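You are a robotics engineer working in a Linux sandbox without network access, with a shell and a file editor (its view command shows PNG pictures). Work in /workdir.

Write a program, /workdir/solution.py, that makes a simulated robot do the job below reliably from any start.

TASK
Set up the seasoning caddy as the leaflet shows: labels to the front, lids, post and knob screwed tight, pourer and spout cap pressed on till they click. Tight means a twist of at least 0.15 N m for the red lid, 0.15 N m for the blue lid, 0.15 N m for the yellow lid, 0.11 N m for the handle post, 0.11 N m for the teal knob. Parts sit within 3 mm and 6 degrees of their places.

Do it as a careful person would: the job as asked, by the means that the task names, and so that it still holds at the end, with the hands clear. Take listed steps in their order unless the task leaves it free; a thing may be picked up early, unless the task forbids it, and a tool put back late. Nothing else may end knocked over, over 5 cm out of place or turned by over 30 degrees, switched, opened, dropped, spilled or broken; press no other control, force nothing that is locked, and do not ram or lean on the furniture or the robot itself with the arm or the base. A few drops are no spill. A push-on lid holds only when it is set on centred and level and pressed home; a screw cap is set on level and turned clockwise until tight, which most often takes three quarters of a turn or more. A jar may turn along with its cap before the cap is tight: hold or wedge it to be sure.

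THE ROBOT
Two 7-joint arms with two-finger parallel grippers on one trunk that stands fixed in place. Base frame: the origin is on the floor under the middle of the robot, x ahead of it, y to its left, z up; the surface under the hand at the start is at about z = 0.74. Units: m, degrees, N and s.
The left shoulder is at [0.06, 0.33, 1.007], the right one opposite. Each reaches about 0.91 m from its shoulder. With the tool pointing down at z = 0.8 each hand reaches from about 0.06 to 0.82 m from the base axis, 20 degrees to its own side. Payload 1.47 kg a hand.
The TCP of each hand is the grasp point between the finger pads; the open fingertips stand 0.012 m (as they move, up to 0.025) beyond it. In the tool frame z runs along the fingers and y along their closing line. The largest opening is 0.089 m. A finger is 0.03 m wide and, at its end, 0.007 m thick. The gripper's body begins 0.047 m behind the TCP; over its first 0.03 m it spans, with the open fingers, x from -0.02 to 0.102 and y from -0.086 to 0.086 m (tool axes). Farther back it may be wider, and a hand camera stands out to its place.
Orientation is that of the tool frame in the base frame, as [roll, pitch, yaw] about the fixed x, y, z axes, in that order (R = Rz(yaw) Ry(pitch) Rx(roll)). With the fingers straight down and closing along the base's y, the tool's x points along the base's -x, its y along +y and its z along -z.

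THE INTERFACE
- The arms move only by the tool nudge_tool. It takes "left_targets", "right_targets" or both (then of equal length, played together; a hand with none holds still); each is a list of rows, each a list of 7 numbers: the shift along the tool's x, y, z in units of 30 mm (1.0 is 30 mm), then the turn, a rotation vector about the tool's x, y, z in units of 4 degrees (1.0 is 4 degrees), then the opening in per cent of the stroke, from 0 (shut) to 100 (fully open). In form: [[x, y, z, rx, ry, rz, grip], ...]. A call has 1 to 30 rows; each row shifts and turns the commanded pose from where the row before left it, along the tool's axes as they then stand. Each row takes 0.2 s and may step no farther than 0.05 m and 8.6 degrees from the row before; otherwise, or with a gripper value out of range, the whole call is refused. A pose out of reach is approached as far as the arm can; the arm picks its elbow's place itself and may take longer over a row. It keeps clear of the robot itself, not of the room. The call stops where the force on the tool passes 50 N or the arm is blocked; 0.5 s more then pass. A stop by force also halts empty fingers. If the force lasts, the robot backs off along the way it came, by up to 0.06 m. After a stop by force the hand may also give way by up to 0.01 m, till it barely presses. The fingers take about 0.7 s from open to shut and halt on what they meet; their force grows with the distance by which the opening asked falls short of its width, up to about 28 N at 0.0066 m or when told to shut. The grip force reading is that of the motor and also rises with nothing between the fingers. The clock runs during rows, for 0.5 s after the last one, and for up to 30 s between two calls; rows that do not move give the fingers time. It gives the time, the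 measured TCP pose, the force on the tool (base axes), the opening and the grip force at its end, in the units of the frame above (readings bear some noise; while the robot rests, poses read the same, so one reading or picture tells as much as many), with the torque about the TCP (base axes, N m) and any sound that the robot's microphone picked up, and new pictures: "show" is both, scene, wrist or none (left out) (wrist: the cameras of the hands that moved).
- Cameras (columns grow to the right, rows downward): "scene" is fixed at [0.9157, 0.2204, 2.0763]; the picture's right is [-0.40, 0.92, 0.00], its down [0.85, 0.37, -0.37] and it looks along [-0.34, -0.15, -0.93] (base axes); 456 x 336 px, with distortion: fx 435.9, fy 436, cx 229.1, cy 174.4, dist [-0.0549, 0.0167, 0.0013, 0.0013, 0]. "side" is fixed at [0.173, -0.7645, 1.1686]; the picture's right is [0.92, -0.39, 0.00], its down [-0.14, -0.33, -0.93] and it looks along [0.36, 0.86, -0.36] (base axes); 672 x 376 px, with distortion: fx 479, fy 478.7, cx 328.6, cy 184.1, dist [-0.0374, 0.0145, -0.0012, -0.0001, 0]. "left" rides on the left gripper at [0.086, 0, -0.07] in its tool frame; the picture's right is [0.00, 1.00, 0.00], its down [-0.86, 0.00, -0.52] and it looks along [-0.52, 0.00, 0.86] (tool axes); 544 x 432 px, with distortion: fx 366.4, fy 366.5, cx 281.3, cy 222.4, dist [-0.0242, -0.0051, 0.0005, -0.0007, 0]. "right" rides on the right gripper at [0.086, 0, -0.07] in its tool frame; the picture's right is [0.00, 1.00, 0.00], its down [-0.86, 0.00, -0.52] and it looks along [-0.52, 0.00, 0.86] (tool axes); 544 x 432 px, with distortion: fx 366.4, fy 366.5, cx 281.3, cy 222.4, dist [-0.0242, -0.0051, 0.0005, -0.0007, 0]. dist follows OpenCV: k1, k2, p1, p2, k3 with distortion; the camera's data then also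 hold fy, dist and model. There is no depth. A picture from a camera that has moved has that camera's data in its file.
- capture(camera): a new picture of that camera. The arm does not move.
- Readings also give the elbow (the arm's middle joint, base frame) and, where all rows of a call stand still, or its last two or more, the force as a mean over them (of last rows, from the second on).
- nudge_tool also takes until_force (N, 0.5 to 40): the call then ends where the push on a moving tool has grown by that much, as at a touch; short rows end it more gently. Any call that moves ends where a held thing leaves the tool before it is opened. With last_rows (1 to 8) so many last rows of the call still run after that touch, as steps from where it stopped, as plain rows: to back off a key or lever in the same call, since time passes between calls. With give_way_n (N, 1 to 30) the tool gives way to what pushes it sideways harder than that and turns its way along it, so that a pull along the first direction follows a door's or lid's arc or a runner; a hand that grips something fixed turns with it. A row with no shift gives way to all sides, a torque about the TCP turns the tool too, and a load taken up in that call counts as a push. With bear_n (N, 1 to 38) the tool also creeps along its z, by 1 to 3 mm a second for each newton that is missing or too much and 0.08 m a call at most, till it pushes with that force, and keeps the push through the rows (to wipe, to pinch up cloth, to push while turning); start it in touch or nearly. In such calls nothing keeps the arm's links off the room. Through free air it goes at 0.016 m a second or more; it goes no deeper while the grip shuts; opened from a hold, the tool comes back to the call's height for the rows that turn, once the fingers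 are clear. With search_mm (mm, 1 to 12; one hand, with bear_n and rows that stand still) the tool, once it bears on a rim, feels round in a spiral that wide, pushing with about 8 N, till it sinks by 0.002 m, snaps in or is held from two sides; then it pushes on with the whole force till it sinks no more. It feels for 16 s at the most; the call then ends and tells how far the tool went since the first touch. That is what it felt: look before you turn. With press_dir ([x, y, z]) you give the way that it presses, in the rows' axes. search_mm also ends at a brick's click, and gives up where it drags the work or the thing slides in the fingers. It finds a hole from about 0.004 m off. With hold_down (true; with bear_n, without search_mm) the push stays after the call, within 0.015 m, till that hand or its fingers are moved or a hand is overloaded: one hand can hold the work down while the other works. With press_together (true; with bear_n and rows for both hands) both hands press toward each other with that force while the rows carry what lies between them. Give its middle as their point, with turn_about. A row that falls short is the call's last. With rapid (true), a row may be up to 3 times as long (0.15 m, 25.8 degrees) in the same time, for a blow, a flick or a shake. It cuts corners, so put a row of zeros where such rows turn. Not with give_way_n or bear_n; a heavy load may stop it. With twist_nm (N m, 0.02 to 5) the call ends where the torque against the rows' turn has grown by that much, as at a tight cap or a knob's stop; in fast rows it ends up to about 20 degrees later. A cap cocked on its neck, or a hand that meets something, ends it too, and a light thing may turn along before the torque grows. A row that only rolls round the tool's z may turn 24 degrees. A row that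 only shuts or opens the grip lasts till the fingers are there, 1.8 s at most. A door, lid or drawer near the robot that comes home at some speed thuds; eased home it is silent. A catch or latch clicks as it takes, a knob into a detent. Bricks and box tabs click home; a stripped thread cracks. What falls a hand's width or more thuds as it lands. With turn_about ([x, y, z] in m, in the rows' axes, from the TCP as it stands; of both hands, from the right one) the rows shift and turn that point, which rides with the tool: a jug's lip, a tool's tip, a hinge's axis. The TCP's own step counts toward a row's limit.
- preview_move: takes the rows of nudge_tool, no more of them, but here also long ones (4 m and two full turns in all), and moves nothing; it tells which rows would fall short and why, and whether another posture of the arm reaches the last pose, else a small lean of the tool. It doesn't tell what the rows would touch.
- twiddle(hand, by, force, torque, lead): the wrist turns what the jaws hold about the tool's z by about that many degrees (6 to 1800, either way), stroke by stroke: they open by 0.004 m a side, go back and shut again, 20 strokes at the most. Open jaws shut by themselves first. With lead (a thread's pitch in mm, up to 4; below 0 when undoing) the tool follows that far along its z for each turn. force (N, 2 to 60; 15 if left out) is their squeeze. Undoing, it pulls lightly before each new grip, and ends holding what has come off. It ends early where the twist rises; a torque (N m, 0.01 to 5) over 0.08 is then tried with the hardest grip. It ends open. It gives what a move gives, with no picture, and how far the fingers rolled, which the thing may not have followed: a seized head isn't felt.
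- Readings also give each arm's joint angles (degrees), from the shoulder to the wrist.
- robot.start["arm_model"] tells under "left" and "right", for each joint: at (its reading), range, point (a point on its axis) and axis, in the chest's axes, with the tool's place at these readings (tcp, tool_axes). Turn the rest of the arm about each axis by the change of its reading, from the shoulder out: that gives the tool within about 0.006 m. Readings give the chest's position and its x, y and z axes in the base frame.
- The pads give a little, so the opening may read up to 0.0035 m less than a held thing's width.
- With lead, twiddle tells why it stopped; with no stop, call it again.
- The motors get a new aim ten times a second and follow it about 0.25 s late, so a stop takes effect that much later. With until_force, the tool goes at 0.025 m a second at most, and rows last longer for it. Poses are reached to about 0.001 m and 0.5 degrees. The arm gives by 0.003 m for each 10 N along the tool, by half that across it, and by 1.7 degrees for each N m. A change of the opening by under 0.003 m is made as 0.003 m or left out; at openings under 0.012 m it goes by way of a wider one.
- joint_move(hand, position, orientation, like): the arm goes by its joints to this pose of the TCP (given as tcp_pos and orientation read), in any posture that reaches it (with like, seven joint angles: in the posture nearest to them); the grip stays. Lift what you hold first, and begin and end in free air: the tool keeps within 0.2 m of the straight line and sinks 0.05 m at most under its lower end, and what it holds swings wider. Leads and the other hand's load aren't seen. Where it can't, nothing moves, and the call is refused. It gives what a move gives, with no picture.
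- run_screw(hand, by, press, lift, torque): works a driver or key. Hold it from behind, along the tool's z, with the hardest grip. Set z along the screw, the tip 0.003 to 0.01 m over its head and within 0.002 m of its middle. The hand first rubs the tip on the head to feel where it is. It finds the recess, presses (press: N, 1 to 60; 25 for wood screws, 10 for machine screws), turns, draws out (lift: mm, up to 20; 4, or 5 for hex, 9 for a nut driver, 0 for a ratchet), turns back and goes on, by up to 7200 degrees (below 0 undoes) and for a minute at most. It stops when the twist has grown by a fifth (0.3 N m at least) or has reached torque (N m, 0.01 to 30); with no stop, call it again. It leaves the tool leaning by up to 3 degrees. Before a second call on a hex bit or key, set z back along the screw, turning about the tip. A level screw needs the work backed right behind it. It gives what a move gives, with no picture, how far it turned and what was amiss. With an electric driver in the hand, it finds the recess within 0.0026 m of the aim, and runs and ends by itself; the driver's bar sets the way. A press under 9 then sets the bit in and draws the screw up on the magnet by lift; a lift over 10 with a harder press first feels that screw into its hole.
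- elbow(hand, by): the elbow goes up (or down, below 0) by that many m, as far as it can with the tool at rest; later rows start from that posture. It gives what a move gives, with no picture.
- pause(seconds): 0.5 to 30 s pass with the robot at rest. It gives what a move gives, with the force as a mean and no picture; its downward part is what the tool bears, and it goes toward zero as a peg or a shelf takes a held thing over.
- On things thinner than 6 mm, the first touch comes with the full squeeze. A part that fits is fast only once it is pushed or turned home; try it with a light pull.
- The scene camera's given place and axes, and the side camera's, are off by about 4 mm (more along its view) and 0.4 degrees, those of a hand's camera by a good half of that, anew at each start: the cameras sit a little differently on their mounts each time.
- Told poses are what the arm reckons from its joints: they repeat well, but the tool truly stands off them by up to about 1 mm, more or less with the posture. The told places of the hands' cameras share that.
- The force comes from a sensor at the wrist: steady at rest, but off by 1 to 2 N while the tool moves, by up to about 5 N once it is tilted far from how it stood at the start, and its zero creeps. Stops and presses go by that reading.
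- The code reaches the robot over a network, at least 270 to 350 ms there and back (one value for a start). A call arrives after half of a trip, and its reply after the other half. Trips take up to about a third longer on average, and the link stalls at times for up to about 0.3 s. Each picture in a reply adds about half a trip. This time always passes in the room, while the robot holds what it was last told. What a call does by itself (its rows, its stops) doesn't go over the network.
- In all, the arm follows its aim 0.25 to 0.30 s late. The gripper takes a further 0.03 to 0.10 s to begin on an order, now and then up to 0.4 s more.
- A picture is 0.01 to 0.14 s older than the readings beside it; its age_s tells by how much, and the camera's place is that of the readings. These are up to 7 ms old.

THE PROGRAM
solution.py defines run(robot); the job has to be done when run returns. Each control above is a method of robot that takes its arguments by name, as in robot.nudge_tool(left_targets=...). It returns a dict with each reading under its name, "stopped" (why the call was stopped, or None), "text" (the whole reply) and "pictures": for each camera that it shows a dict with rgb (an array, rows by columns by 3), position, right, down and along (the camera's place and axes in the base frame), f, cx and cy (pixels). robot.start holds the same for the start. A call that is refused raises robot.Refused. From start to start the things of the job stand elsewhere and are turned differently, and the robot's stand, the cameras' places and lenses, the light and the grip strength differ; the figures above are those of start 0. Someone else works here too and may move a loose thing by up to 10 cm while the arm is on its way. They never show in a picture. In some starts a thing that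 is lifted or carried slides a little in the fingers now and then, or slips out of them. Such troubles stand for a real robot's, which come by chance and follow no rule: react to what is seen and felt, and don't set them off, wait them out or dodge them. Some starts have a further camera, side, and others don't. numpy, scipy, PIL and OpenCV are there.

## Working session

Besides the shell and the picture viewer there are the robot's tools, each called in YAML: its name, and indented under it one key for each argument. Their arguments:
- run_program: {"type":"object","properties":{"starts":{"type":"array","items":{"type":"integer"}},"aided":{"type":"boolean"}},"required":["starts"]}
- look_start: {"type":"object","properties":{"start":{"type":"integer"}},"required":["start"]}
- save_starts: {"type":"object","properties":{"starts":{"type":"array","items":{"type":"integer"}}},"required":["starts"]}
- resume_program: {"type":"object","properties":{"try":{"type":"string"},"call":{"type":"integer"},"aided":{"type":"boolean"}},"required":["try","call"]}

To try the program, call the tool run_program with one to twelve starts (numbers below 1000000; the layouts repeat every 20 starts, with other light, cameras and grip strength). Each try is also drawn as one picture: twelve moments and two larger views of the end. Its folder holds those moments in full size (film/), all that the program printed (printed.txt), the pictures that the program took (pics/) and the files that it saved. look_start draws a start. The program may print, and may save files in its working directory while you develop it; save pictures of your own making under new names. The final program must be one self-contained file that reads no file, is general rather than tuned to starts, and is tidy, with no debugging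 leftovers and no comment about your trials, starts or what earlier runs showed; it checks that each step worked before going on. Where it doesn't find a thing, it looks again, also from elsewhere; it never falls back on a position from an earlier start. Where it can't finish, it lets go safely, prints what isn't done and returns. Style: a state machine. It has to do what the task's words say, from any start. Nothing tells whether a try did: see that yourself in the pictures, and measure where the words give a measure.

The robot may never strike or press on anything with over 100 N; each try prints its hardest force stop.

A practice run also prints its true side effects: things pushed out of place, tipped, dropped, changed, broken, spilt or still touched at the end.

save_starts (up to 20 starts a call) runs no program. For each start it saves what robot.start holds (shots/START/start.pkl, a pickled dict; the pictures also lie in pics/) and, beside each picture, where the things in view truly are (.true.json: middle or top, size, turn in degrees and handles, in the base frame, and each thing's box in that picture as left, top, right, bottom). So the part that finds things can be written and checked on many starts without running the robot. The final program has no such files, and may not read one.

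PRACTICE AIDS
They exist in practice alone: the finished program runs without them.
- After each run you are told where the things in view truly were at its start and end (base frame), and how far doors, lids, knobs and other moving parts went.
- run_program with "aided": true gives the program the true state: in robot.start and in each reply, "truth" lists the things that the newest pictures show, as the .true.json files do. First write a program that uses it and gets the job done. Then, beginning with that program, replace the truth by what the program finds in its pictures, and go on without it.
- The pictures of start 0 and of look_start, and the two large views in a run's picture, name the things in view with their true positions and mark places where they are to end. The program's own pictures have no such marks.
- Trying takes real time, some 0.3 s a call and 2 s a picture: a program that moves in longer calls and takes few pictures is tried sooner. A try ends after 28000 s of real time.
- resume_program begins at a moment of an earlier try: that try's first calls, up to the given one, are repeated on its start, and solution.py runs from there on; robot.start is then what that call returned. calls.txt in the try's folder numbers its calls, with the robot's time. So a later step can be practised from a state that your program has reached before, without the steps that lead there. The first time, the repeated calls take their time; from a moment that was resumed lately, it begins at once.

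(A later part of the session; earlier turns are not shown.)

```bash
cd /workdir; cat dev/p6_plan.py
```

```text
# In mm: a kind's width between the pads, the height at which they meet it, and how far the fingertips go past that.
GRIPS = {**dict.fromkeys(CONTENTS, (45.9, 54, 13)), "cruet": (45.9, 64, 14), "sifter": (34.3, 12, 7),
         **dict.fromkeys(LIDS, (43.7, 14, 9)), "pourer": (31.6, 11, 7),
         "cap": (17.7, 13, 9), "post": (24.5, 110, 20), "knob": (42.2, 23, 19), "spoon": (27.5, 100, 10)}
HOMES = {"left": pose([0.3, 0.3, 1.08], pointing_down(0)), "right": pose([0.27, -0.45, 1.08], pointing_down(0))}
GRASP_PITCHES = (0, 10, -10, 20, -20, 30, -30, 45, -45, 60, -60, 90, -90, 135, -135)
WIDE, PLAY = 0.0888, 0.009

Stance = collections.namedtuple("Stance", "cost tool rise q")
Transfer = collections.namedtuple("Transfer", "cost hand opening pick goal")


def other_hand(hand):
    return HANDS[1 - HANDS.index(hand)]


def width_of(kind):
    return GRIPS[kind][0] / 1000


def fingertips(opening):
    """How far the fingertips stand beyond the TCP."""
    return gripper(opening).high[2]


def turns_of(kind):
    """The directions about a thing's axis in which the camera may stand when a hand holds it."""
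    return (90, 270) if kind == "spoon" else range(0, 360, PERIODS.get(kind, 30))


def grasps(kind):
    """The tool poses, in a thing's frame, that hold it from above, each with a cost, the cheapest first."""
    width, height, depth = np.array(GRIPS[kind]) / 1000
    found = []
    for pitch, aside in itertools.product(GRASP_PITCHES, (0, 0.011, -0.011)):
        lean = math.radians(abs(pitch))
        past = max(depth * math.cos(lean) - 0.01 * math.sin(lean), 0.0045) if pitch else depth
        pad = pose([-aside, 0, past - fingertips(width)])
        cost = 0.7 * bool(pitch) + abs(pitch) / 12 + 200 * abs(aside)
        found.append((cost, pose(height * UP, pointing_down(0, pitch)) @ pad))
    return sorted(found, key=lambda grasp: grasp[0])


def level_jawed(tools):
    return [tool for tool in tools if abs(tool[2, 1]) < 0.2]


def between(start, end, step, degrees=8.0):
    """Poses along the straight way from one to another, the last included."""
    shift, twist = end[:3, 3] - start[:3, 3], rotvec(end[:3, :3] @ start[:3, :3].T)
    count = max(1, math.ceil(np.linalg.norm(shift) / step), math.ceil(np.degrees(np.linalg.norm(twist)) / degrees))
    return [twisted(start, np.r_[shift, twist] * (i + 1) / count) for i in range(count)]


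class Planner:
    """Finds grasps, postures and ways that keep an arm clear of all that the scene holds."""

    def __init__(self, body, scene):
        self.body, self.arms, self.scene = body, body.arms, scene
        # Hands and tool poses that the robot has failed to reach.
        self.barred = []

    def arm_gaps(self, hand, q):
        """For each posture, how near the arm's links come to the wall, the relief, the things or the other arm."""
        other, radii = other_hand(hand), Arm.BALLS[:, 4]
        balls = self.arms[hand].balls(q)
        gaps = np.minimum(self.scene.wall - balls[..., 1], self.scene.relief_gap(balls))
        if (balls[..., 2] - radii).min() < TABLE + 0.22:
            gaps = np.min([gaps, balls[..., 2] - TABLE] + [
                thing.shape.distance(inward(thing.pose, balls)) for thing in self.scene.things], axis=0)
        idle = self.arms[other].balls(self.body.homes[other][None])[0]
        apart = (np.linalg.norm(balls[:, :, None] - idle, axis=-1) - radii - 0.03).min(axis=2)
        return (np.minimum(gaps, apart) - radii).min(axis=1)

    def hand_gap(self, hand, tool, opening, others, within):
        shape = gripper(opening)
        points = outward(tool, shape.wire)
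        pillar = min(np.linalg.norm((points - arm.shoulder)[:, :2], axis=1).min() - (0.085 if name == hand else 0.13)
                     for name, arm in self.arms.items())
        idle = np.linalg.norm(inward(HOMES[other_hand(hand)], points) - [0.02, 0, -0.1], axis=1).min() - 0.17
        table = 3 * (points[:, 2].min() - TABLE)
        return self.scene.gap(shape, tool, others, min(within, pillar, idle, table))

    def glides(self, hand, q, corners):
        """The postures in which the arm follows straight ways through these tool poses, or None if it can't."""
        arm = self.arms[hand]
        poses = [T for ends in zip([arm.tool_at(q)] + corners, corners) for T in between(*ends, 0.02)]
        way = arm.follow(q, poses)
        if way is None or arm.room(way).min() < min(4, arm.room(q).min() - 0.5):
            return None
        gaps, bent = self.arm_gaps(hand, np.vstack([q, way])), way[:, 3].min() > min(34, q[3] - 0.5)
        return way if bent and gaps.min() > min(0.008, gaps[0] - 0.002) else None

    def stance(self, hand, tool, opening, others, rises=(0.0,)):
        """The best way for an arm to take this tool pose and to hover over it by one of the rises, or None."""
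        arm = self.arms[hand]
        across = -tool[1, 3] * np.sign(arm.shoulder[1])
        if tool[2, 2] > -0.4 or across > 0.4 or np.linalg.norm(tool[:3, 3] - arm.shoulder) > 0.9:
            return None
        q, lean = arm.postures(tool[:3, 3], tool[:3, :3])
        gap = self.hand_gap(hand, tool, opening, others, 0.015) if len(q) else 0
        if gap < 0.0025:
            return None
        gaps = self.arm_gaps(hand, q)
        costs = ((lean / 40) ** 2 + np.sum(np.maximum(1 - arm.room(q) / 25, 0) ** 2, axis=1) * 3
                 + np.maximum(1 - gaps / 0.06, 0) ** 2 * 4 + np.maximum(60 - q[:, 3], 0) / 15
                 + np.clip(1 - q[:, 5] / 25, 0, 1.5) * 3 + (np.abs(q[:, [0, 2, 4]]) / 200).sum(axis=1)
                 + (1 - gap / 0.015) ** 2 * 3 + 8 * max(across, 0) + 1e3 * (gaps < 0.01)
                 + 8 * sum(name == hand and np.abs(T - tool).max() < 0.15 for name, T in self.barred))
        best = costs.argmin()
        for number, rise in enumerate(rises if costs[best] < 1e3 else ()):
            way = self.glides(hand, q[best], [raised(tool, rise)])
            if way is not None and all(self.hand_gap(hand, T, opening, others, 0.003) > 0.002
                                       for T in between(tool, raised(tool, rise), 0.03)):
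                return Stance(costs[best] + number, tool, rise, way[-1])
        return None

    def stances(self, hand, tools, opening, others, rises=(0.0,)):
        """Those of the tool poses that an arm can take, the best first."""
        now = self.body.joints(hand)
        found = filter(None, (self.stance(hand, tool, opening, others, rises) for tool in tools))
        return sorted(found, key=lambda stance: stance.cost + np.abs(stance.q - now).max() / 600)

    def is_clear(self, hand, way, opening, load, margin, swung):
        """Whether the hand and its load keep a margin through these postures. Swung ones also count the wall."""
        others = self.scene.without(load and load[0])
        for q in way:
            tool = self.arms[hand].tool_at(q)
            if self.hand_gap(hand, tool, opening, others, margin) < margin:
                return False
            if load and self.scene.gap(load[0].shape, tool @ load[1], others, margin, swung) < margin:
                return False
        return True

    def escapes(self, hand, q, level, opening, load):
        """Straight ways from a posture up to a level: their cost, their corners and the posture at the end."""
        tool = self.arms[hand].tool_at(q)
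        rise = max(level - tool[2, 3], 0)
        back = unit(([0.42, 0.3 * self.arms[hand].shoulder[1], 0] - tool[:3, 3]) * [1, 1, 0])
        found = []
        for cost, upright, away in ((0, 1, 0), (1, 1, 0.12), (2, 0.4, 0.12), (3, 0, 0.12)):
            corners = [raised(tool, upright * rise), pose(tool[:3, 3] + rise * UP + away * back, tool[:3, :3])]
            way = self.glides(hand, q, corners)
            if way is not None and (not away or self.is_clear(hand, way[1:], opening, load, 0.002, False)):
                found.append((cost, corners, way[-1]))
        return found

    def swing(self, hand, start, end, opening, load):
        """The postures at which to halt on a move by the joints, or None if that move isn't clear."""
        way = np.linspace(start, end, 2 + int(np.max(np.abs(end - start) / [2, 2, 2, 2, 4, 4, 8])))
        gaps = self.arm_gaps(hand, way)
        order = np.argsort(np.arange(len(way)) * 0.618 % 1)
        if gaps.min() < min(0.02, gaps[[0, -1]].min() - 0.003) or not self.is_clear(
                hand, way[order], opening, load, 0.02, True):
            return None
        points, halts, first = self.arms[hand].forward(way)[0], [], 0
        for last in range(2, len(way)):
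            part = points[first:last + 1]
            if np.linalg.norm(part - np.linspace(part[0], part[-1], len(part)), axis=1).max() > 0.1 or (
                    part[:, 2].min() < part[[0, -1], 2].min() - 0.025):
                first = last - 1
                halts.append(way[first])
        return halts + [end]

    def route(self, hand, start, end, opening, load=None):
        """A way between two postures: corners to rise through, postures to swing through, corners to sink through.

        A load is the thing held, with its pose in the tool's frame; it is carried low."""
        heights = self.arms[hand].forward(np.array([start, end]))[0][:, 2]
        lowest = heights.max() if load else TABLE + 0.23
        for level in lowest + np.array([0, 0.025, 0.05, 0.08, 0.12, 0.17, 0.24, -0.03, -0.06]):
            pairs = itertools.product(*(self.escapes(hand, q, level, opening, load) for q in (start, end)))
            for (_, up, first), (_, down, last) in sorted(pairs, key=lambda pair: pair[0][0] + pair[1][0]):
                halts = self.swing(hand, first, last, opening, load)
                if halts:
                    return up, halts, [down[0], self.arms[hand].tool_at(end)]
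        return None

    def way_out(self, hand, opening):
        """The tool pose, a short straight way off, at which a hemmed-in arm has the most room, or None."""
        q, tool, found = self.body.joints(hand), self.body.tool(hand), []
        least = self.hand_gap(hand, tool, opening, self.scene.without(), 0.005) - 0.002
        for way in unit([way for way in itertools.product((-1, 0, 1), repeat=3) if any(way)]):
            poses = between(tool, pose(tool[:3, 3] + 0.08 * way, tool[:3, :3]), 0.01)
            postures = self.glides(hand, q, poses[-1:])
            gaps = [self.hand_gap(hand, T, opening, self.scene.without(), 0.1) for T in poses]
            if postures is not None and min(gaps) > least:
                found.append((gaps[-1] + min(0.1, self.arm_gaps(hand, postures[-1:])[0]), poses[-1]))
        return max(found, key=lambda entry: entry[0], default=(0, None))[1]

    def lookouts(self, hands, target, eyes):
        """Hands and stances, the best first, whose camera sees a point from one of these places."""
        found = []
        for hand, eye in itertools.product(hands, eyes):
            tools = [aimed(eye, target, yaw) for yaw in range(0, 360, 45)]
            found += [(stance.cost + 4 * (1 + stance.tool[2, 2]) + self.body.is_home(hand), hand, stance)
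                      for stance in self.stances(hand, tools, WIDE, self.scene.without())]
        return [entry[1:] for entry in sorted(found, key=lambda entry: entry[0])]

    def picks(self, hand, thing, grasp, turns):
        """The openings and stances, the best first, in which a hand can take a thing with this grasp."""
        top = outward(thing.pose, thing.shape.wire)[:, 2].max()
        tools = level_jawed(thing.pose @ standing([0, 0, 0], yaw) @ grasp for yaw in turns)
        for play in (2 * PLAY, PLAY) if tools else ():
            opening = width_of(thing.kind) + play
            over = top - outward(tools[0], gripper(opening).wire)[:, 2].min()
            stances = self.stances(hand, tools, opening, self.scene.without(thing), (over + 0.03, over + 0.012))
            if stances:
                return [(opening, stance._replace(cost=stance.cost + 1.5 * (play == PLAY))) for stance in stances]
        return []

    def places(self, hand, thing, hold, goal, sunk):
        """The stances, the best first, that set a held thing at its goal, into which it sinks that far."""
        turns = (0,) if thing.kind in PERIODS else turns_of(thing.kind)
        tools = level_jawed(goal @ standing([0, 0, 0], yaw) @ np.linalg.inv(hold) for yaw in turns)
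        stances = self.stances(hand, tools, width_of(thing.kind) + PLAY, self.scene.without(thing),
                               (sunk + 0.03, sunk + 0.018, sunk + 0.008))
        blind = [self.scene.hides(outward(raised(stance.tool, stance.rise), CAMERA_PLACE), goal[:3, 3] + (
            sunk + 0.02) * UP, 0.0, thing) for stance in stances]
        return sorted((stance._replace(cost=stance.cost + 4 * is_blind) for stance, is_blind in zip(stances, blind)),
                      key=lambda stance: stance.cost // 0.5)

    def transfer(self, thing, goal, sunk, coaxial):
        """The best way to take a thing and set it at its goal in one go, or None."""
        kind, best = thing.kind, None
        groups = [[yaw] for yaw in turns_of(kind)] if kind in PERIODS else [turns_of(kind)]
        for (cost, grasp), hand, turns in itertools.product(grasps(kind)[:1 if coaxial else None], HANDS, groups):
            if best and best.cost < cost + 1:
                break
            for opening, pick in self.picks(hand, thing, grasp, turns)[:1]:
                hold = np.linalg.solve(pick.tool, thing.pose)
                for place in self.places(hand, thing, hold, goal, sunk)[:1]:
                    total = cost + pick.cost + place.cost
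                    if (best is None or total < best.cost) and self.route(
                            hand, pick.q, place.q, width_of(kind), (thing, hold)):
                        best = Transfer(total, hand, opening, pick, goal)
        return best

    def free_spots(self, thing):
        """Places on the table with much room round them, near its middle, the best first."""
        scene, points = self.scene, Scene.VOXELS[::2, ::2, 1].reshape(-1, 3)
        room = np.min([scene.relief_gap(points), points[:, 0] - scene.front, scene.wall - points[:, 1] - 0.05] + [
            other.shape.distance(inward(other.pose, points)) for other in scene.without(thing)], axis=0)
        costs = np.linalg.norm((points[:, :2] - [0.42, 0]) * [1.5, 1], axis=1) - 5 * np.minimum(room, 0.08)
        costs[room < 0.045] = 1
        spots = []
        while len(spots) < 6 and costs.min() < 0.5:
            spots.append(points[costs.argmin()] * [1, 1, 0])
            costs[np.linalg.norm(points[:, :2] - spots[-1][:2], axis=1) < 0.07] = 1
        return spots

    def rests(self, thing, yaw):
        """Poses on free spots in which a thing may be set down: upright or, if it isn't upright now, lying."""
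        kind, spots = thing.kind, self.free_spots(thing)
        upright = [(0, by) for by in ((0, 45, 90, 135) if kind in PERIODS else (0,)) if kind != "spoon"]
        lying = [(90, by) for by in range(0, 360, 45) if kind == "spoon" or tilt_of(thing.pose) > 45]
        for ways in (upright, lying):
            for spot, (lean, by) in itertools.product(spots, ways):
                T = standing(spot, yaw + by) @ resting(kind, lean)
                if self.scene.gap(thing.shape, T, self.scene.without(thing), 0.01) == 0.01:
                    yield T

    def relay(self, thing, goal, sunk, coaxial):
        """A way to set a thing down on a free spot from which it can go to its goal in one go, or None.

        For a thing that is upside down, any way to turn it over by stages will do."""
        stood = thing.pose
        for there in self.rests(thing, yaw_of(goal)):
            found = self.transfer(thing, there, 0.0, False)
            thing.pose = there
            onward = found and (tilt_of(stood) > 135 or self.transfer(thing, goal, sunk, coaxial))
            thing.pose = stood
            if onward:
                return found
        return None
```

```bash
cd /workdir; cat dev/p7_body.py dev/p3_kinds.py; cat dev/hook.py
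```

```text
class Trouble(Exception):
    """A move didn't go as it should."""


class Refusal(Trouble):
    """The robot would not make a move."""


class Shortfall(Trouble):
    """A hand didn't get as far as it was told to."""


class Body:
    """The robot's two arms: their latest readings, and the simple things that they do."""

    def __init__(self, robot):
        self.robot, self.state = robot, robot.start
        self.arms = {hand: Arm(robot.start, hand) for hand in HANDS}
        self.grips = {hand: 100 * min(1.0, self.opening(hand) / WIDE) for hand in HANDS}
        self.cameras = {hand: Camera(robot.start["pictures"][hand], self.tool(hand)) for hand in HANDS}
        self.homes = {hand: self.home_joints(hand) for hand in HANDS}
        self.heard = ""

    def home_joints(self, hand):
        q, lean = self.arms[hand].postures(HOMES[hand][:3, 3], HOMES[hand][:3, :3])
        return q[np.argmin(np.abs(lean) + np.abs(q[:, [0, 2, 4]]).sum(axis=1) / 10)]

    def tool(self, hand):
        R = Rotation.from_euler("xyz", self.state[f"{hand}_orientation"], degrees=True).as_matrix()
        return pose(self.state[f"{hand}_tcp_pos"], R)

    def joints(self, hand):
        return np.array(self.state[f"{hand}_joint angles"], float)

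    def is_home(self, hand):
        return np.abs(self.tool(hand) - HOMES[hand]).max() < 0.03

    def opening(self, hand):
        return self.state[f"{hand}_opening"]

    def force(self, hand):
        return np.array(self.state[f"{hand}_ft_force"])

    def twist(self, hand):
        return self.state[f"{hand}_moment"][2]

    def call(self, control, **arguments):
        """Gives why the call was stopped, or an empty text."""
        try:
            self.state = getattr(self.robot, control)(**arguments)
        except self.robot.Refused as refusal:
            raise Refusal(f"{control} was refused: {refusal}") from refusal
        self.heard += "".join(line for line in self.state["text"].splitlines() if line.startswith("heard"))
        return self.state["stopped"] or ""

    def nudge(self, hand, moves, **options):
        """Plays rows of shifts (m) and turns (radians) along the tool's axes. Gives why they were stopped."""
        rows = [[*(move[:3] / 0.03).tolist(), *(np.degrees(move[3:]) / 4).tolist(), self.grips[hand]] for move in moves]
        for first in range(0, len(rows), 30):
            stopped = self.call("nudge_tool", **{f"{hand}_targets": rows[first:first + 30]}, **options)
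            if stopped:
                return stopped
        return ""

    def hold_still(self, hand, rows, **options):
        return self.nudge(hand, np.zeros((rows, 6)), **options)

    def follow(self, hand, poses, **options):
        steps = [np.linalg.solve(a, b) for a, b in zip([self.tool(hand)] + poses, poses)]
        return self.nudge(hand, [np.r_[T[:3, 3], rotvec(T[:3, :3])] for T in steps], **options)

    def glide(self, hand, corners, step=0.02):
        """Goes straight through these tool poses, halting briefly at each, and makes up for a miss at the end."""
        for _ in range(3):
            poses, last = [], self.tool(hand)
            for corner in corners:
                if np.abs(corner - last).max() > 2e-4:
                    poses, last = poses + between(last, corner, step) + [corner], corner
            stopped, corners = self.follow(hand, poses), corners[-1:]
            miss = np.linalg.norm((self.tool(hand) - last)[:3, 3])
            if stopped or miss < 0.0012:
                break
        if stopped:
            raise Trouble(stopped)
        if miss > 0.005:
            raise Shortfall("the hand fell short of its aim")

    def swing(self, hand, q):
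        """Goes to a posture by the joints, and tells whether the robot found a way."""
        tool = self.arms[hand].tool_at(q)
        angles = Rotation.from_matrix(tool[:3, :3]).as_euler("xyz", degrees=True)
        try:
            stopped = self.call("joint_move", hand=hand, position=tool[:3, 3].tolist(), orientation=angles.tolist(),
                                like=q.tolist())
        except Refusal:
            return False
        if stopped:
            raise Trouble(stopped)
        return True

    def lower(self, hand, depth, gently_from=0.0, force=4.0):
        """Goes straight down by `depth`, slowly from some depth on, and tells whether a touch ended it."""
        start = self.tool(hand)
        slow, end = raised(start, -np.clip(gently_from, 0, depth)), raised(start, -depth)
        stopped = self.follow(hand, between(start, slow, 0.005) + between(slow, end, 0.002), until_force=force)
        if stopped and "as much as was asked" not in stopped:
            raise Trouble(stopped)
        return bool(stopped)

    def ease_in(self, hand, depth):
        """Bears down lightly, giving way to the sides, for as long as the hand sinks, by `depth` at most."""
        floor = self.tool(hand)[2, 3] - depth + 0.0015
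        for _ in range(3):
            before = self.tool(hand)
            if before[2, 3] > floor:
                self.hold_still(hand, 5, bear_n=7, give_way_n=2, press_dir=(-before[2, :3]).tolist())
            if (before - self.tool(hand))[2, 3] < 0.001:
                break

    def feel_round(self, hand):
        """Feels in a spiral for the way down into a seat."""
        self.hold_still(hand, 3, bear_n=10, search_mm=5, press_dir=(-self.tool(hand)[2, :3]).tolist())

    def twiddle(self, hand, degrees, pitch):
        """Turns what is between the fingers by strokes. Gives whether a rising twist ended it, and how far it went."""
        stopped = self.call("twiddle", hand=hand, by=degrees, force=28, torque=0.25, lead=math.copysign(pitch, degrees))
        self.grips[hand] = 100 * min(1.0, self.opening(hand) / WIDE)
        return "twist" in stopped, abs(self.state["fingers rolled"])

    def set_opening(self, hand, opening):
        grip = 100 * min(1.0, opening / WIDE)
        if abs(grip - self.grips[hand]) > 0.5 or abs(opening - self.opening(hand)) > 0.003:
            self.grips[hand] = grip
            self.hold_still(hand, 1)

    def look(self, hand):
        self.hold_still(hand, 1, show="wrist")
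        return View(self.state["pictures"][hand], self.tool(hand), self.opening(hand), self.cameras[hand])


class Pilot:
    """Takes one arm at a time, with what its hand holds, along the planner's ways."""

    # Where each camera looks on a tour of the table: x, y, and the hand's yaw and pitch.
    TOURS = {"right": ((0.35, -0.18, 0, 8), (0.62, -0.18, 0, 20), (0.48, -0.22, 90, 15), (0.48, -0.05, -80, 5),
                       (0.26, -0.4, 0, 0)),
             "left": ((0.48, 0.1, -80, 15), (0.5, 0.4, -90, -5), (0.62, 0.27, 0, 20), (0.35, 0.25, 0, 8),
                      (0.45, 0.24, 20, -8), (0.48, 0.33, 80, 25))}

    def __init__(self, body, planner):
        self.body, self.planner = body, planner
        self.loads = dict.fromkeys(HANDS)

    def free_hands(self):
        return [hand for hand in HANDS if not self.loads[hand]]

    def rise(self, hand, by):
        """Goes straight up by that much, or by as much of it as the arm can."""
        for share in (1, 0.7, 0.45, 0.2):
            top = raised(self.body.tool(hand), share * by)
            if self.planner.glides(hand, self.body.joints(hand), [top]) is not None:
                with contextlib.suppress(Shortfall):
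                    self.body.glide(hand, [top])
                return

    def set_out(self, hand, q, opening=None):
        """Goes to the top of the way to a posture. Gives the corners down from there, or None if there is no way."""
        body, load = self.body, self.loads[hand]
        route = self.planner.route(hand, body.joints(hand), q, opening or body.opening(hand), load)
        if not route:
            return None
        if q is not body.homes[hand]:
            self.park(other_hand(hand))
        up, halts, down = route
        body.glide(hand, up)
        if opening:
            body.set_opening(hand, opening)
        return down if all(body.swing(hand, halt) or self.creep(hand, halt) for halt in halts) else None

    def creep(self, hand, q):
        """Goes to a posture in short stretches, by the joints or else along the tool's way. Tells if it got there."""
        body, start = self.body, self.body.joints(hand)
        for halt in np.linspace(start, q, 3 + int(np.abs(q - start).max() / 40))[1:]:
            if not body.swing(hand, halt):
                tool = body.arms[hand].tool_at(halt)
                if self.planner.glides(hand, body.joints(hand), [tool]) is None:
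                    return False
                body.glide(hand, [tool])
        return True

    def travel(self, hand, q, opening=None):
        """Goes to a posture, and tells whether there was a way."""
        try:
            down = self.set_out(hand, q, opening)
            if down:
                self.body.glide(hand, down)
        except Shortfall:
            self.planner.barred.append((hand, self.body.arms[hand].tool_at(q)))
            down = None
        if self.loads[hand]:
            thing, hold = self.loads[hand]
            thing.pose = self.body.tool(hand) @ hold
        return bool(down)

    def park(self, hand):
        """Takes an arm home, if need be after getting it out of a tight place."""
        for _ in range(4):
            if self.body.is_home(hand) or self.travel(hand, self.body.homes[hand]):
                return
            tool = self.planner.way_out(hand, self.body.opening(hand))
            if tool is not None:
                self.body.follow(hand, between(self.body.tool(hand), tool, 0.01))
        raise Trouble(f"the {hand} arm has no clear way back")

    def peek(self, target, eyes):
        """A list with a view of a point from one of these places, empty if no camera gets there."""
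        for hand, stance in self.planner.lookouts(self.free_hands(), target, eyes)[:4]:
            if self.travel(hand, stance.q, WIDE):
                return [self.body.look(hand)]
        return []

    def overlook(self, point):
        """Views of the table round a point, from three sides."""
        target = point * [1, 1, 0] + TABLE * UP
        return [view for yaw in (180, 300, 60) for view in self.peek(
            target, [target + 0.35 * unit(UP + 0.3 * heading(yaw + by)) for by in (0, -45, 45)])]

    def tour(self, hand, shift=(0, 0)):
        """Views of a hand's side of the table."""
        views = []
        for x, y, yaw, pitch in self.TOURS[hand]:
            R = pointing_down(yaw, pitch)
            tool = pose([x + shift[0], y + shift[1], TABLE] - R @ (0.42 * unit([-0.364, 0, 1]) + CAMERA_PLACE), R)
            stance = self.planner.stance(hand, tool, WIDE, self.planner.scene.without())
            if stance and self.travel(hand, stance.q, WIDE):
                views.append(self.body.look(hand))
        return views


TABLE = 0.74
POCKETS = {"garlic": (-125, "red"), "salt": (-55, "blue"), "pepper": (55, "yellow"), "cruet": (125, "green")}
LIDS = ("red lid", "blue lid", "yellow lid")
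# Redness and blueness against the table, and the range of brightness against it, all on a log scale.
COLOURS = {"table": (0.0, 0.0, -0.2, 0.15), "red": (0.85, 0.08, -1.4, -0.2), "blue": (-0.28, 0.48, -1.35, -0.2),
           "yellow": (0.16, -0.75, -1.15, 0.05), "green": (-0.45, -0.25, -1.35, -0.3),
           "teal": (-0.75, 0.12, -1.3, 0.05), "wood": (0.19, -0.29, -1.1, 0.0), "black": (-0.02, 0.11, -3.0, -0.8),
           "white": (-0.045, 0.11, -0.4, 0.5), "glass": (-0.08, 0.09, -0.4, 0.35), "tan": (0.06, -0.08, -0.75, 0.0),
           "garlic": (0.065, -0.125, -0.7, 0.2), "salt": (-0.04, 0.1, -0.5, 0.45),
           "pepper": (-0.02, 0.04, -1.1, -0.3), "sauce": (0.09, 0.02, -1.2, -0.45)}
# What each shaker's contents look like through its mouth, on the same scales.
CONTENTS = {"garlic": (0.04, -0.06, -0.39), "salt": (-0.06, 0.13, -0.18), "pepper": (-0.04, 0.08, -0.65)}


def shaker(contents):
    return Shape(Prism(0, 4, 21), Prism(4, 65.8, 22.65, 3.5, colour=contents, edges="bst"),
                 Prism(65.8, 85.5, 17.75, edges="st"), Prism(85.5, 85.5, 18.7, colour="glass"),
                 Prism(85.2, 85.2, 14.6, edges="t"), Prism(85.6, 85.6, 11, colour=contents))


def lid(colour):
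    return Shape(Prism(0, 22.5, 21.9, colour=colour, edges="bst"))


SHAPES = {
    "caddy": Shape(Prism(0, 29.4, (159.8, 54.8), 2, colour="wood", edges="bt"), Prism(30, 44, 4, at=(0, 20)),
                   Prism(30, 57.4, 11, at=(0, -34), edges="t"),
                   *(mark for x, colour in POCKETS.values() for mark in (
                       Prism(29.2, 29.2, 24, 0, (x, 0), edges="t"), Prism(30, 30, (25, 11), 0, (x, -41), colour, "t"),
                       Prism(30, 30, (22, 6.4), 0, (x, -41), edges="t")))),
    "garlic": shaker("garlic"), "salt": shaker("salt"), "pepper": shaker("pepper"),
    "cruet": Shape(Prism(0, 2.5, 21), Prism(2.5, 77.5, 22.55, 5, colour="sauce", edges="bst"),
                   Prism(81.2, 81.2, 20.5, edges="t"), Prism(77.5, 94, 15, colour="sauce"),
                   Prism(95.9, 110, 12.15, colour="tan", edges="bst"), Prism(110, 112, 8.5, edges="t")),
    "post": Shape(Prism(0, 129.8, 12.45, colour="wood", edges="bst"), Prism(130, 142, 4, edges="s")),
    "spoon": Shape(Prism(0, 87, 4.9, colour="teal", edges="bs"),
                   Prism(-1, 5.7, 13.6, at=(0, 100), colour="teal", edges="t", facing_front=True)),
    "knob": Shape(Prism(0, 17, 13.1, colour="teal", edges="bs"), Prism(17.5, 29.3, 20.4, colour="teal", edges="bs"),
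                  Prism(29.3, 33.8, 16.6, colour="teal", edges="t")),
    "pourer": Shape(Prism(0, 16.7, 15.9, colour="green", edges="bst"), Prism(16.7, 38, 4.5, edges="s")),
    "red lid": lid("red"), "blue lid": lid("blue"), "yellow lid": lid("yellow"),
    "sifter": Shape(Prism(0, 7.5, 14), Prism(7.5, 15, 17.5, colour="white", edges="bs"),
                    Prism(15, 17, 16.2, colour="white", edges="t"), Prism(17, 17, 1.6, edges="t")),
    "cap": Shape(Prism(0, 18.8, 8.8, colour="black", edges="bst"), Prism(18.8, 22, 6, colour="black", edges="t")),
}
SIFTER_HOLES = np.vstack([0.0098 * heading(np.arange(0.0, 360.0, 45.0)), [0, 0, 0]]) + 0.017 * UP
# For things with like ends: a radius inside the bore at the foot, one on its rim, and how dark the bore is at least.
BORES = {"cap": (0.002, 0.0063, 0.45), **dict.fromkeys(LIDS, (0.016, 0.0208, 0.7))}
# The turn about its own axis after which a thing's shape is the same again; the others are round.
PERIODS = {"caddy": 360, "spoon": 360, **dict.fromkeys(POCKETS, 90)}


def resting(kind, lean=0.0):
    """A kind's pose on the table, upright or leaning over by that many degrees."""
    shape, R = SHAPES[kind], turn([1, 0, 0], lean)
    in_block = 0.005 * (kind == "spoon" and lean == 0)
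    return pose([*-(R @ shape.middle)[:2], TABLE + in_block - (shape.wire @ R[2]).min()], R)


def leans_of(kind):
    """The leans at which a kind can come to rest on the table."""
    return {"caddy": (0,), "spoon": (0, 90, -90), **dict.fromkeys(("pourer", "post", *POCKETS), (0, 90))}.get(
        kind, (0, 90, 180))


class Thing:
    def __init__(self, kind, T):
        self.kind, self.shape, self.pose = kind, SHAPES[kind], T
        # What it is mounted on, and whether its way of resting is beyond doubt.
        self.base, self.inspected = None, kind not in ("cap", "spoon")
        # For each side of a bottle: how clearly a label's bars showed on it, and how squarely it was seen.
        self.bars, self.sights = np.zeros(4), np.zeros(4)
        # Its label's hue, and the weighted sum of the tints seen in its mouth, followed by the sum of the weights.
        self.label_hue, self.mouth = np.zeros(2), np.array([0, 0, 0, 1e-9])

    @property
    def middle(self):
        return outward(self.pose, self.shape.middle)

    @property
    def lies(self):
        return 45 < tilt_of(self.pose) < 135

    def flipped(self):
        """Its pose with its two ends changed over."""
        return self.pose @ pose(self.shape.high[2] * UP, turn([1, 0, 0], 180.0))

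    def overlaps(self, other):
        return self.shape.gap(self.pose, other.shape, other.pose, 0.005) < -0.003 or np.linalg.norm(
            self.middle - other.middle) < 0.015


import pickle, sys, time as _time, traceback
_SHORT={'bamboo caddy base':'caddy','garlic shaker':'garlic','salt shaker':'salt','pepper shaker':'pepper','oyster sauce cruet':'cruet','sifter top':'sifter','red lid':'red lid','blue lid':'blue lid','yellow lid':'yellow lid','green pourer':'pourer','black spout cap':'cap','handle post':'post','teal knob':'knob','teal spice spoon':'spoon'}
_LOG=open('log.txt','w',buffering=1);_J=[None];_N=[0];_ST=['']
_real_print=print
def log(*a): _real_print('%4d %6.0f'%(_N[0],_J[0].body.state['time'] if _J[0] else 0),*a,file=_LOG)
def print(*a):
    log('PRINT',*a)
    if sys.exc_info()[1] is not None and not isinstance(sys.exc_info()[1],Trouble): log(traceback.format_exc());_real_print('BUG')
    if not str(a[0]).startswith('Done'): _real_print(*a)
def _snap(J):
    S=J.scene;T=S.things
    return dict(n=_N[0],front=S.front,wall=S.wall,relief=S.relief.astype(np.int8),
      things=[(t.kind,t.pose,T.index(t.base) if t.base else None,t.inspected,t.bars,t.sights,t.label_hue,t.mouth) for t in T],
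      todo=[(s.name,s.tries) for s in J.todo],cams={h:(c.mount,c.hue) for h,c in J.body.cameras.items()},grips=dict(J.body.grips))
_call=Body.call
def _c(self,control,**a):
    try: r=_call(self,control,**a)
    except Refusal as e:
        log('    REFUSED',str(e)[:90],'from',self.joints(a['hand']).round() if 'hand' in a else '','to',np.round(a.get('like',0)));raise
    _N[0]+=1
    h=a.get('hand') or ('left' if 'left_targets' in a else 'right')
    extra=[l for l in self.state['text'].splitlines() if l.startswith(('heard','fingers rolled'))]
    if control=='joint_move':
        m=np.abs(self.joints(h)-a['like']).max()
        if m>6: extra.append('miss %.0f'%m)
    o={k:v for k,v in a.items() if k in('until_force','bear_n','search_mm','by')}
    if r or extra or o: log('   ',control,o,r[:70],extra,'z %.4f op %.4f F %s Mz %.2f'%(self.tool(h)[2,3],self.opening(h),np.round(self.force(h),0),self.twist(h)))
    return r
Body.call=_c
_look=Body.look
def _l(self,hand):
    v=_look(self,hand);J=_J[0];T=J.scene.things
    tr=[dict(t,kind=_SHORT.get(t['name'],t['name'])) for t in self.state.get('truth') or []]
    p=dict(v.picture);p['rgb']=cv2.imencode('.png',p['rgb'])[1]
    pickle.dump(dict(n=_N[0],state=_ST[0],hand=hand,picture=p,tool=v.tool,opening=v.opening,truth=tr,part=T.index(J.part) if J.part in T else None,hold=J.hold,snap=_snap(J)),_VIEWS);_VIEWS.flush()
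    _J.append(tr);return v
Body.look=_l
_VIEWS=open('views.pkl','wb')
_follow=Body.follow
def _f(self,hand,poses,**o):
    r=_follow(self,hand,poses,**o)
    if poses and not r and np.linalg.norm((self.tool(hand)-poses[-1])[:3,3])>.0012: log('    MISS',np.round((self.tool(hand)-poses[-1])[:3,3]*1e3,1))
    return r
Body.follow=_f
def _err(t):
    c=[x for x in (_J[-1] if len(_J)>1 else []) if x['kind']==t.kind]
    if not c: return ''
    x=min(c,key=lambda x:np.linalg.norm(t.middle-x['centre']))
    return 'err %s tilt %.1f/%.1f dyaw %.1f'%(np.round((t.middle-x['centre'])*1e3,1),tilt_of(t.pose),x['tilt'],wrap(yaw_of(t.pose)-x['yaw'],90 if t.kind in POCKETS else PERIODS.get(t.kind,1e-3)))
_refit=Scene.refit
def _r(self,t,views,shift=.006):
    p=t.pose;s=_refit(self,t,views,shift);J=_J[0]
    if s<SURE or t is J.part or (J.part and J.part.kind in [x.kind for x in J.todo] and t.kind==J.step.base) or np.abs(t.pose-p)[:3,3].max()>.003: log('    refit',t.kind,'%.2f'%s,'shown %.2f'%agreement(t.shape,t.pose,views,self.without(t))[1],'moved',np.round((t.pose-p)[:2,3]*1e3,1),_err(t))
    return s
Scene.refit=_r
_ro=Scene.reorient
def _o(self,t,views):
    s=_ro(self,t,views);log('    reorient',t.kind,len(views),'%.2f'%s,'axis %.0f'%math.degrees(math.atan2(*t.pose[[1,0],2])),_err(t),[x['yaw'] for x in _J[-1] if x['kind']==t.kind]);return s
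Scene.reorient=_o
_mh=Job.measure_hold
def _m(self,view):
    r=_mh(self,view);log('    hold off %.1f'%(r*1e3),'x %.1f z %.1f'%tuple(self.hold[[0,2],3]*1e3),_err(self.part));return r
Job.measure_hold=_m
_tw=Body.twist
def _t(self,hand):
    r=_tw(self,hand)
    if _ST[0]=='tighten' and sys._getframe(1).f_code.co_name=='tighten': _TQ.append(r)
    return r
Body.twist=_t;_TQ=[]
def _wrap(name):
    f=getattr(Job,name)
    @functools.wraps(f)
    def g(self):
        if _TQ: log('    torques',np.round(_TQ,2));_TQ.clear()
        _ST[0]=name;log(name,self.part.kind if self.part else '',self.hand or '',*(['tilt %.0f yaw %.0f q'%(180-tilt_of(self.stance.tool),yaw_of(self.stance.tool)),self.stance.q.round()] if name in('approach','seat','set_down') else []))
        if name=='choose' and self.part is None:
            pickle.dump(_snap(self),open('snap%03d.pkl'%_N[0],'wb'))
            if STOP and not any(s.kind==STOP for s in self.todo): return None
        return f(self)
    setattr(Job,name,g)
for _n in 'survey choose search inspect plan come_over approach grasp carry set_down seat feel_in settle screw tighten press check tick_off unscrew recover give_up finish'.split():
    if hasattr(Job,_n): _wrap(_n)
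def run(robot):
    np.set_printoptions(suppress=True,linewidth=200)
    if SNAP:
        import base64,zlib
        s,start=pickle.loads(zlib.decompress(base64.b64decode(SNAP)));now=robot.start
        class R:
            def __getattr__(_,k): return getattr(robot,k)
        r=R();r.start={**start,**{k:v for k,v in now.items() if k not in('pictures','arm_model')}}
        J=_J[0]=Job(r);S=J.scene;_N[0]=s['n'];S.front,S.wall,S.relief=s['front'],s['wall'],s['relief'].astype(int)
        S.things=[Thing(t[0],t[1]) for t in s['things']]
        for t,x in zip(S.things,s['things']): t.base=None if x[2] is None else S.things[x[2]];t.inspected,t.bars,t.sights,t.label_hue,t.mouth=x[3:]
        S.carve([]);J.todo=[st for n,_ in s['todo'] for st in leaflet() if st.name==n];J.body.grips=s['grips'];J.tours=1
        for h,c in J.body.cameras.items(): c.mount,c.hue=s['cams'][h]
        J.survey=J.choose
    else:
        J=_J[0]=Job(robot);st={k:v for k,v in robot.start.items() if k not in('pictures','truth')}
        st['pictures']={h:{k:v for k,v in robot.start['pictures'][h].items() if k!='rgb'} for h in HANDS}
        pickle.dump(st,open('start.pkl','wb'))
    try: J.run()
    except Exception: log(traceback.format_exc());_real_print(traceback.format_exc()[-700:])
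    if UNDO and not J.todo:
        B=J.body
        for st in leaflet():
            if st.pitch and st.kind!='post':
                J.todo=[st];J.part=J.scene.of(st.kind)[0]
                try:
                    J.come_over();J.approach();h=J.hand;idle=B.twist(h);B.set_opening(h,0);q=[]
                    for i in range(14):
                        B.nudge(h,np.radians([[0,0,0,0,0,-.7],[0]*6,[0]*6]));q.append(B.twist(h)-idle)
                    _real_print('UNDO',st.kind,np.round(q,2));J.let_go()
                except Trouble as e: _real_print('undo trouble',e)
        for h in HANDS: J.pilot.park(h)
UNDO=1
```

```bash
cd /workdir; sed -i 's/^UNDO=1/UNDO=0/' dev/hook.py; ls runs | grep 026; cat dev/lg.sh; cat dev/vl.py; grep -n "cruet" runs/026_start1/log.txt | head -40
```

```text
026_start1
026_start12
026_start19
026_start2
026_start28
026_start29
026_start30
026_start34
026_start35
026_start37
026_start38
026_start7
#!/bin/bash
# lg.sh RUN FROM TO [grep-v pattern]
awk -v a=$2 -v b=$3 '$1>=a && $1<=b' /workdir/runs/$1/log.txt | grep -v "${4:-XXXX}" | sed -E 's/stopped in row ([0-9]+) \((left|right) hand\)/row \1/; s/the force on the tool changed by as muc/touch/; s/nudge_tool //; s/ tilt 0.0\/0.0//; s/ dyaw -?0.0$//; s/  +/ /g; s/ \[\] / /; s/ Mz .*//' | cut -c1-150
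exec(open('/workdir/dev/lib.py').read())
class Cam: pass
def records(run):
    out=[]
    with open(f'/workdir/runs/{run}/views.pkl','rb') as f:
        while 1:
            try: out.append(dict(pickle.load(f),old=int(run[:3])<24))
            except EOFError: return out
def unpack(r):
    c=Cam();c.mount,c.hue=r['snap']['cams'][r['hand']]
    if r.get('old'): c.mount=pose([-.00105,0,0])@c.mount
    p=dict(r['picture']);p['rgb']=cv2.imdecode(p['rgb'],1)
    v=View(p,r['tool'],r['opening'],c);s=r['snap'];S=Scene.__new__(Scene);S.decoys,S.lost,S.doubts=[],[],[]
    S.front,S.wall,S.relief=s['front'],s['wall'],s['relief'].astype(int)
    S.things=[Thing(t[0],t[1]) for t in s['things']]
    for t,x in zip(S.things,s['things']): t.base=None if x[2] is None else S.things[x[2]];t.inspected,t.bars,t.sights,t.label_hue,t.mouth=x[3:]
    part=None if r['part'] is None else S.things[r['part']]
    if r['hold'] is not None: part.pose=r['tool']@r['hold']
    return v,S,part
def rec(run,n): return [r for r in records(run) if r['n']==n][0]
32:  83    182 inspect cruet left
35:  89    199     refit cruet 0.47 shown 0.28 moved [1.7 0.6] err [0.3 0.3 0. ] tilt 0.0/0.0 dyaw -0.6
36:  93    212     refit cruet 0.35 shown 0.28 moved [-0.7  1.4] err [-0.4  1.7  0. ] tilt 0.0/0.0 dyaw 0.4
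37:  93    212 plan cruet left
38:  93    212 approach cruet left tilt 0 yaw 159 q [-22. -38.  15. 160.  11.  58. 144.]
39:  97    223     refit cruet 0.32 shown 0.27 moved [ 0.1 -1.1] err [-0.3  0.6  0. ] tilt 0.0/0.0 dyaw -0.6
40:  99    227     refit cruet 0.28 shown 0.27 moved [0. 0.] err [-0.3  0.6  0. ] tilt 0.0/0.0 dyaw -0.6
41:  99    227     refit cruet 0.28 shown 0.27 moved [0. 0.] err [-0.3  0.6  0. ] tilt 0.0/0.0 dyaw -0.6
43: 101    233 grasp cruet left
45: 105    241 carry cruet left
47: 108    248 seat cruet left tilt 0 yaw 3 q [ 14.   5.   5. 127.  -1.  48.  23.]
51: 111    256 settle cruet left
52: 113    259 check cruet left
54: 114    260     refit cruet 0.34 shown 0.26 moved [ 0.6 -0. ] err [ 0.  -0.4  0. ] tilt 0.0/0.0 dyaw 0.0
55: 114    260 tick_off cruet left
56: 114    260 PRINT Done: cruet on the caddy.
251: 360    882     refit cruet 0.41 shown 0.23 moved [-0.  -0.3] err [-0.1 -0.1 -0. ] tilt 0.0/0.0 dyaw 2.1
263: 378    917 PRINT Done: pourer on the cruet.
```

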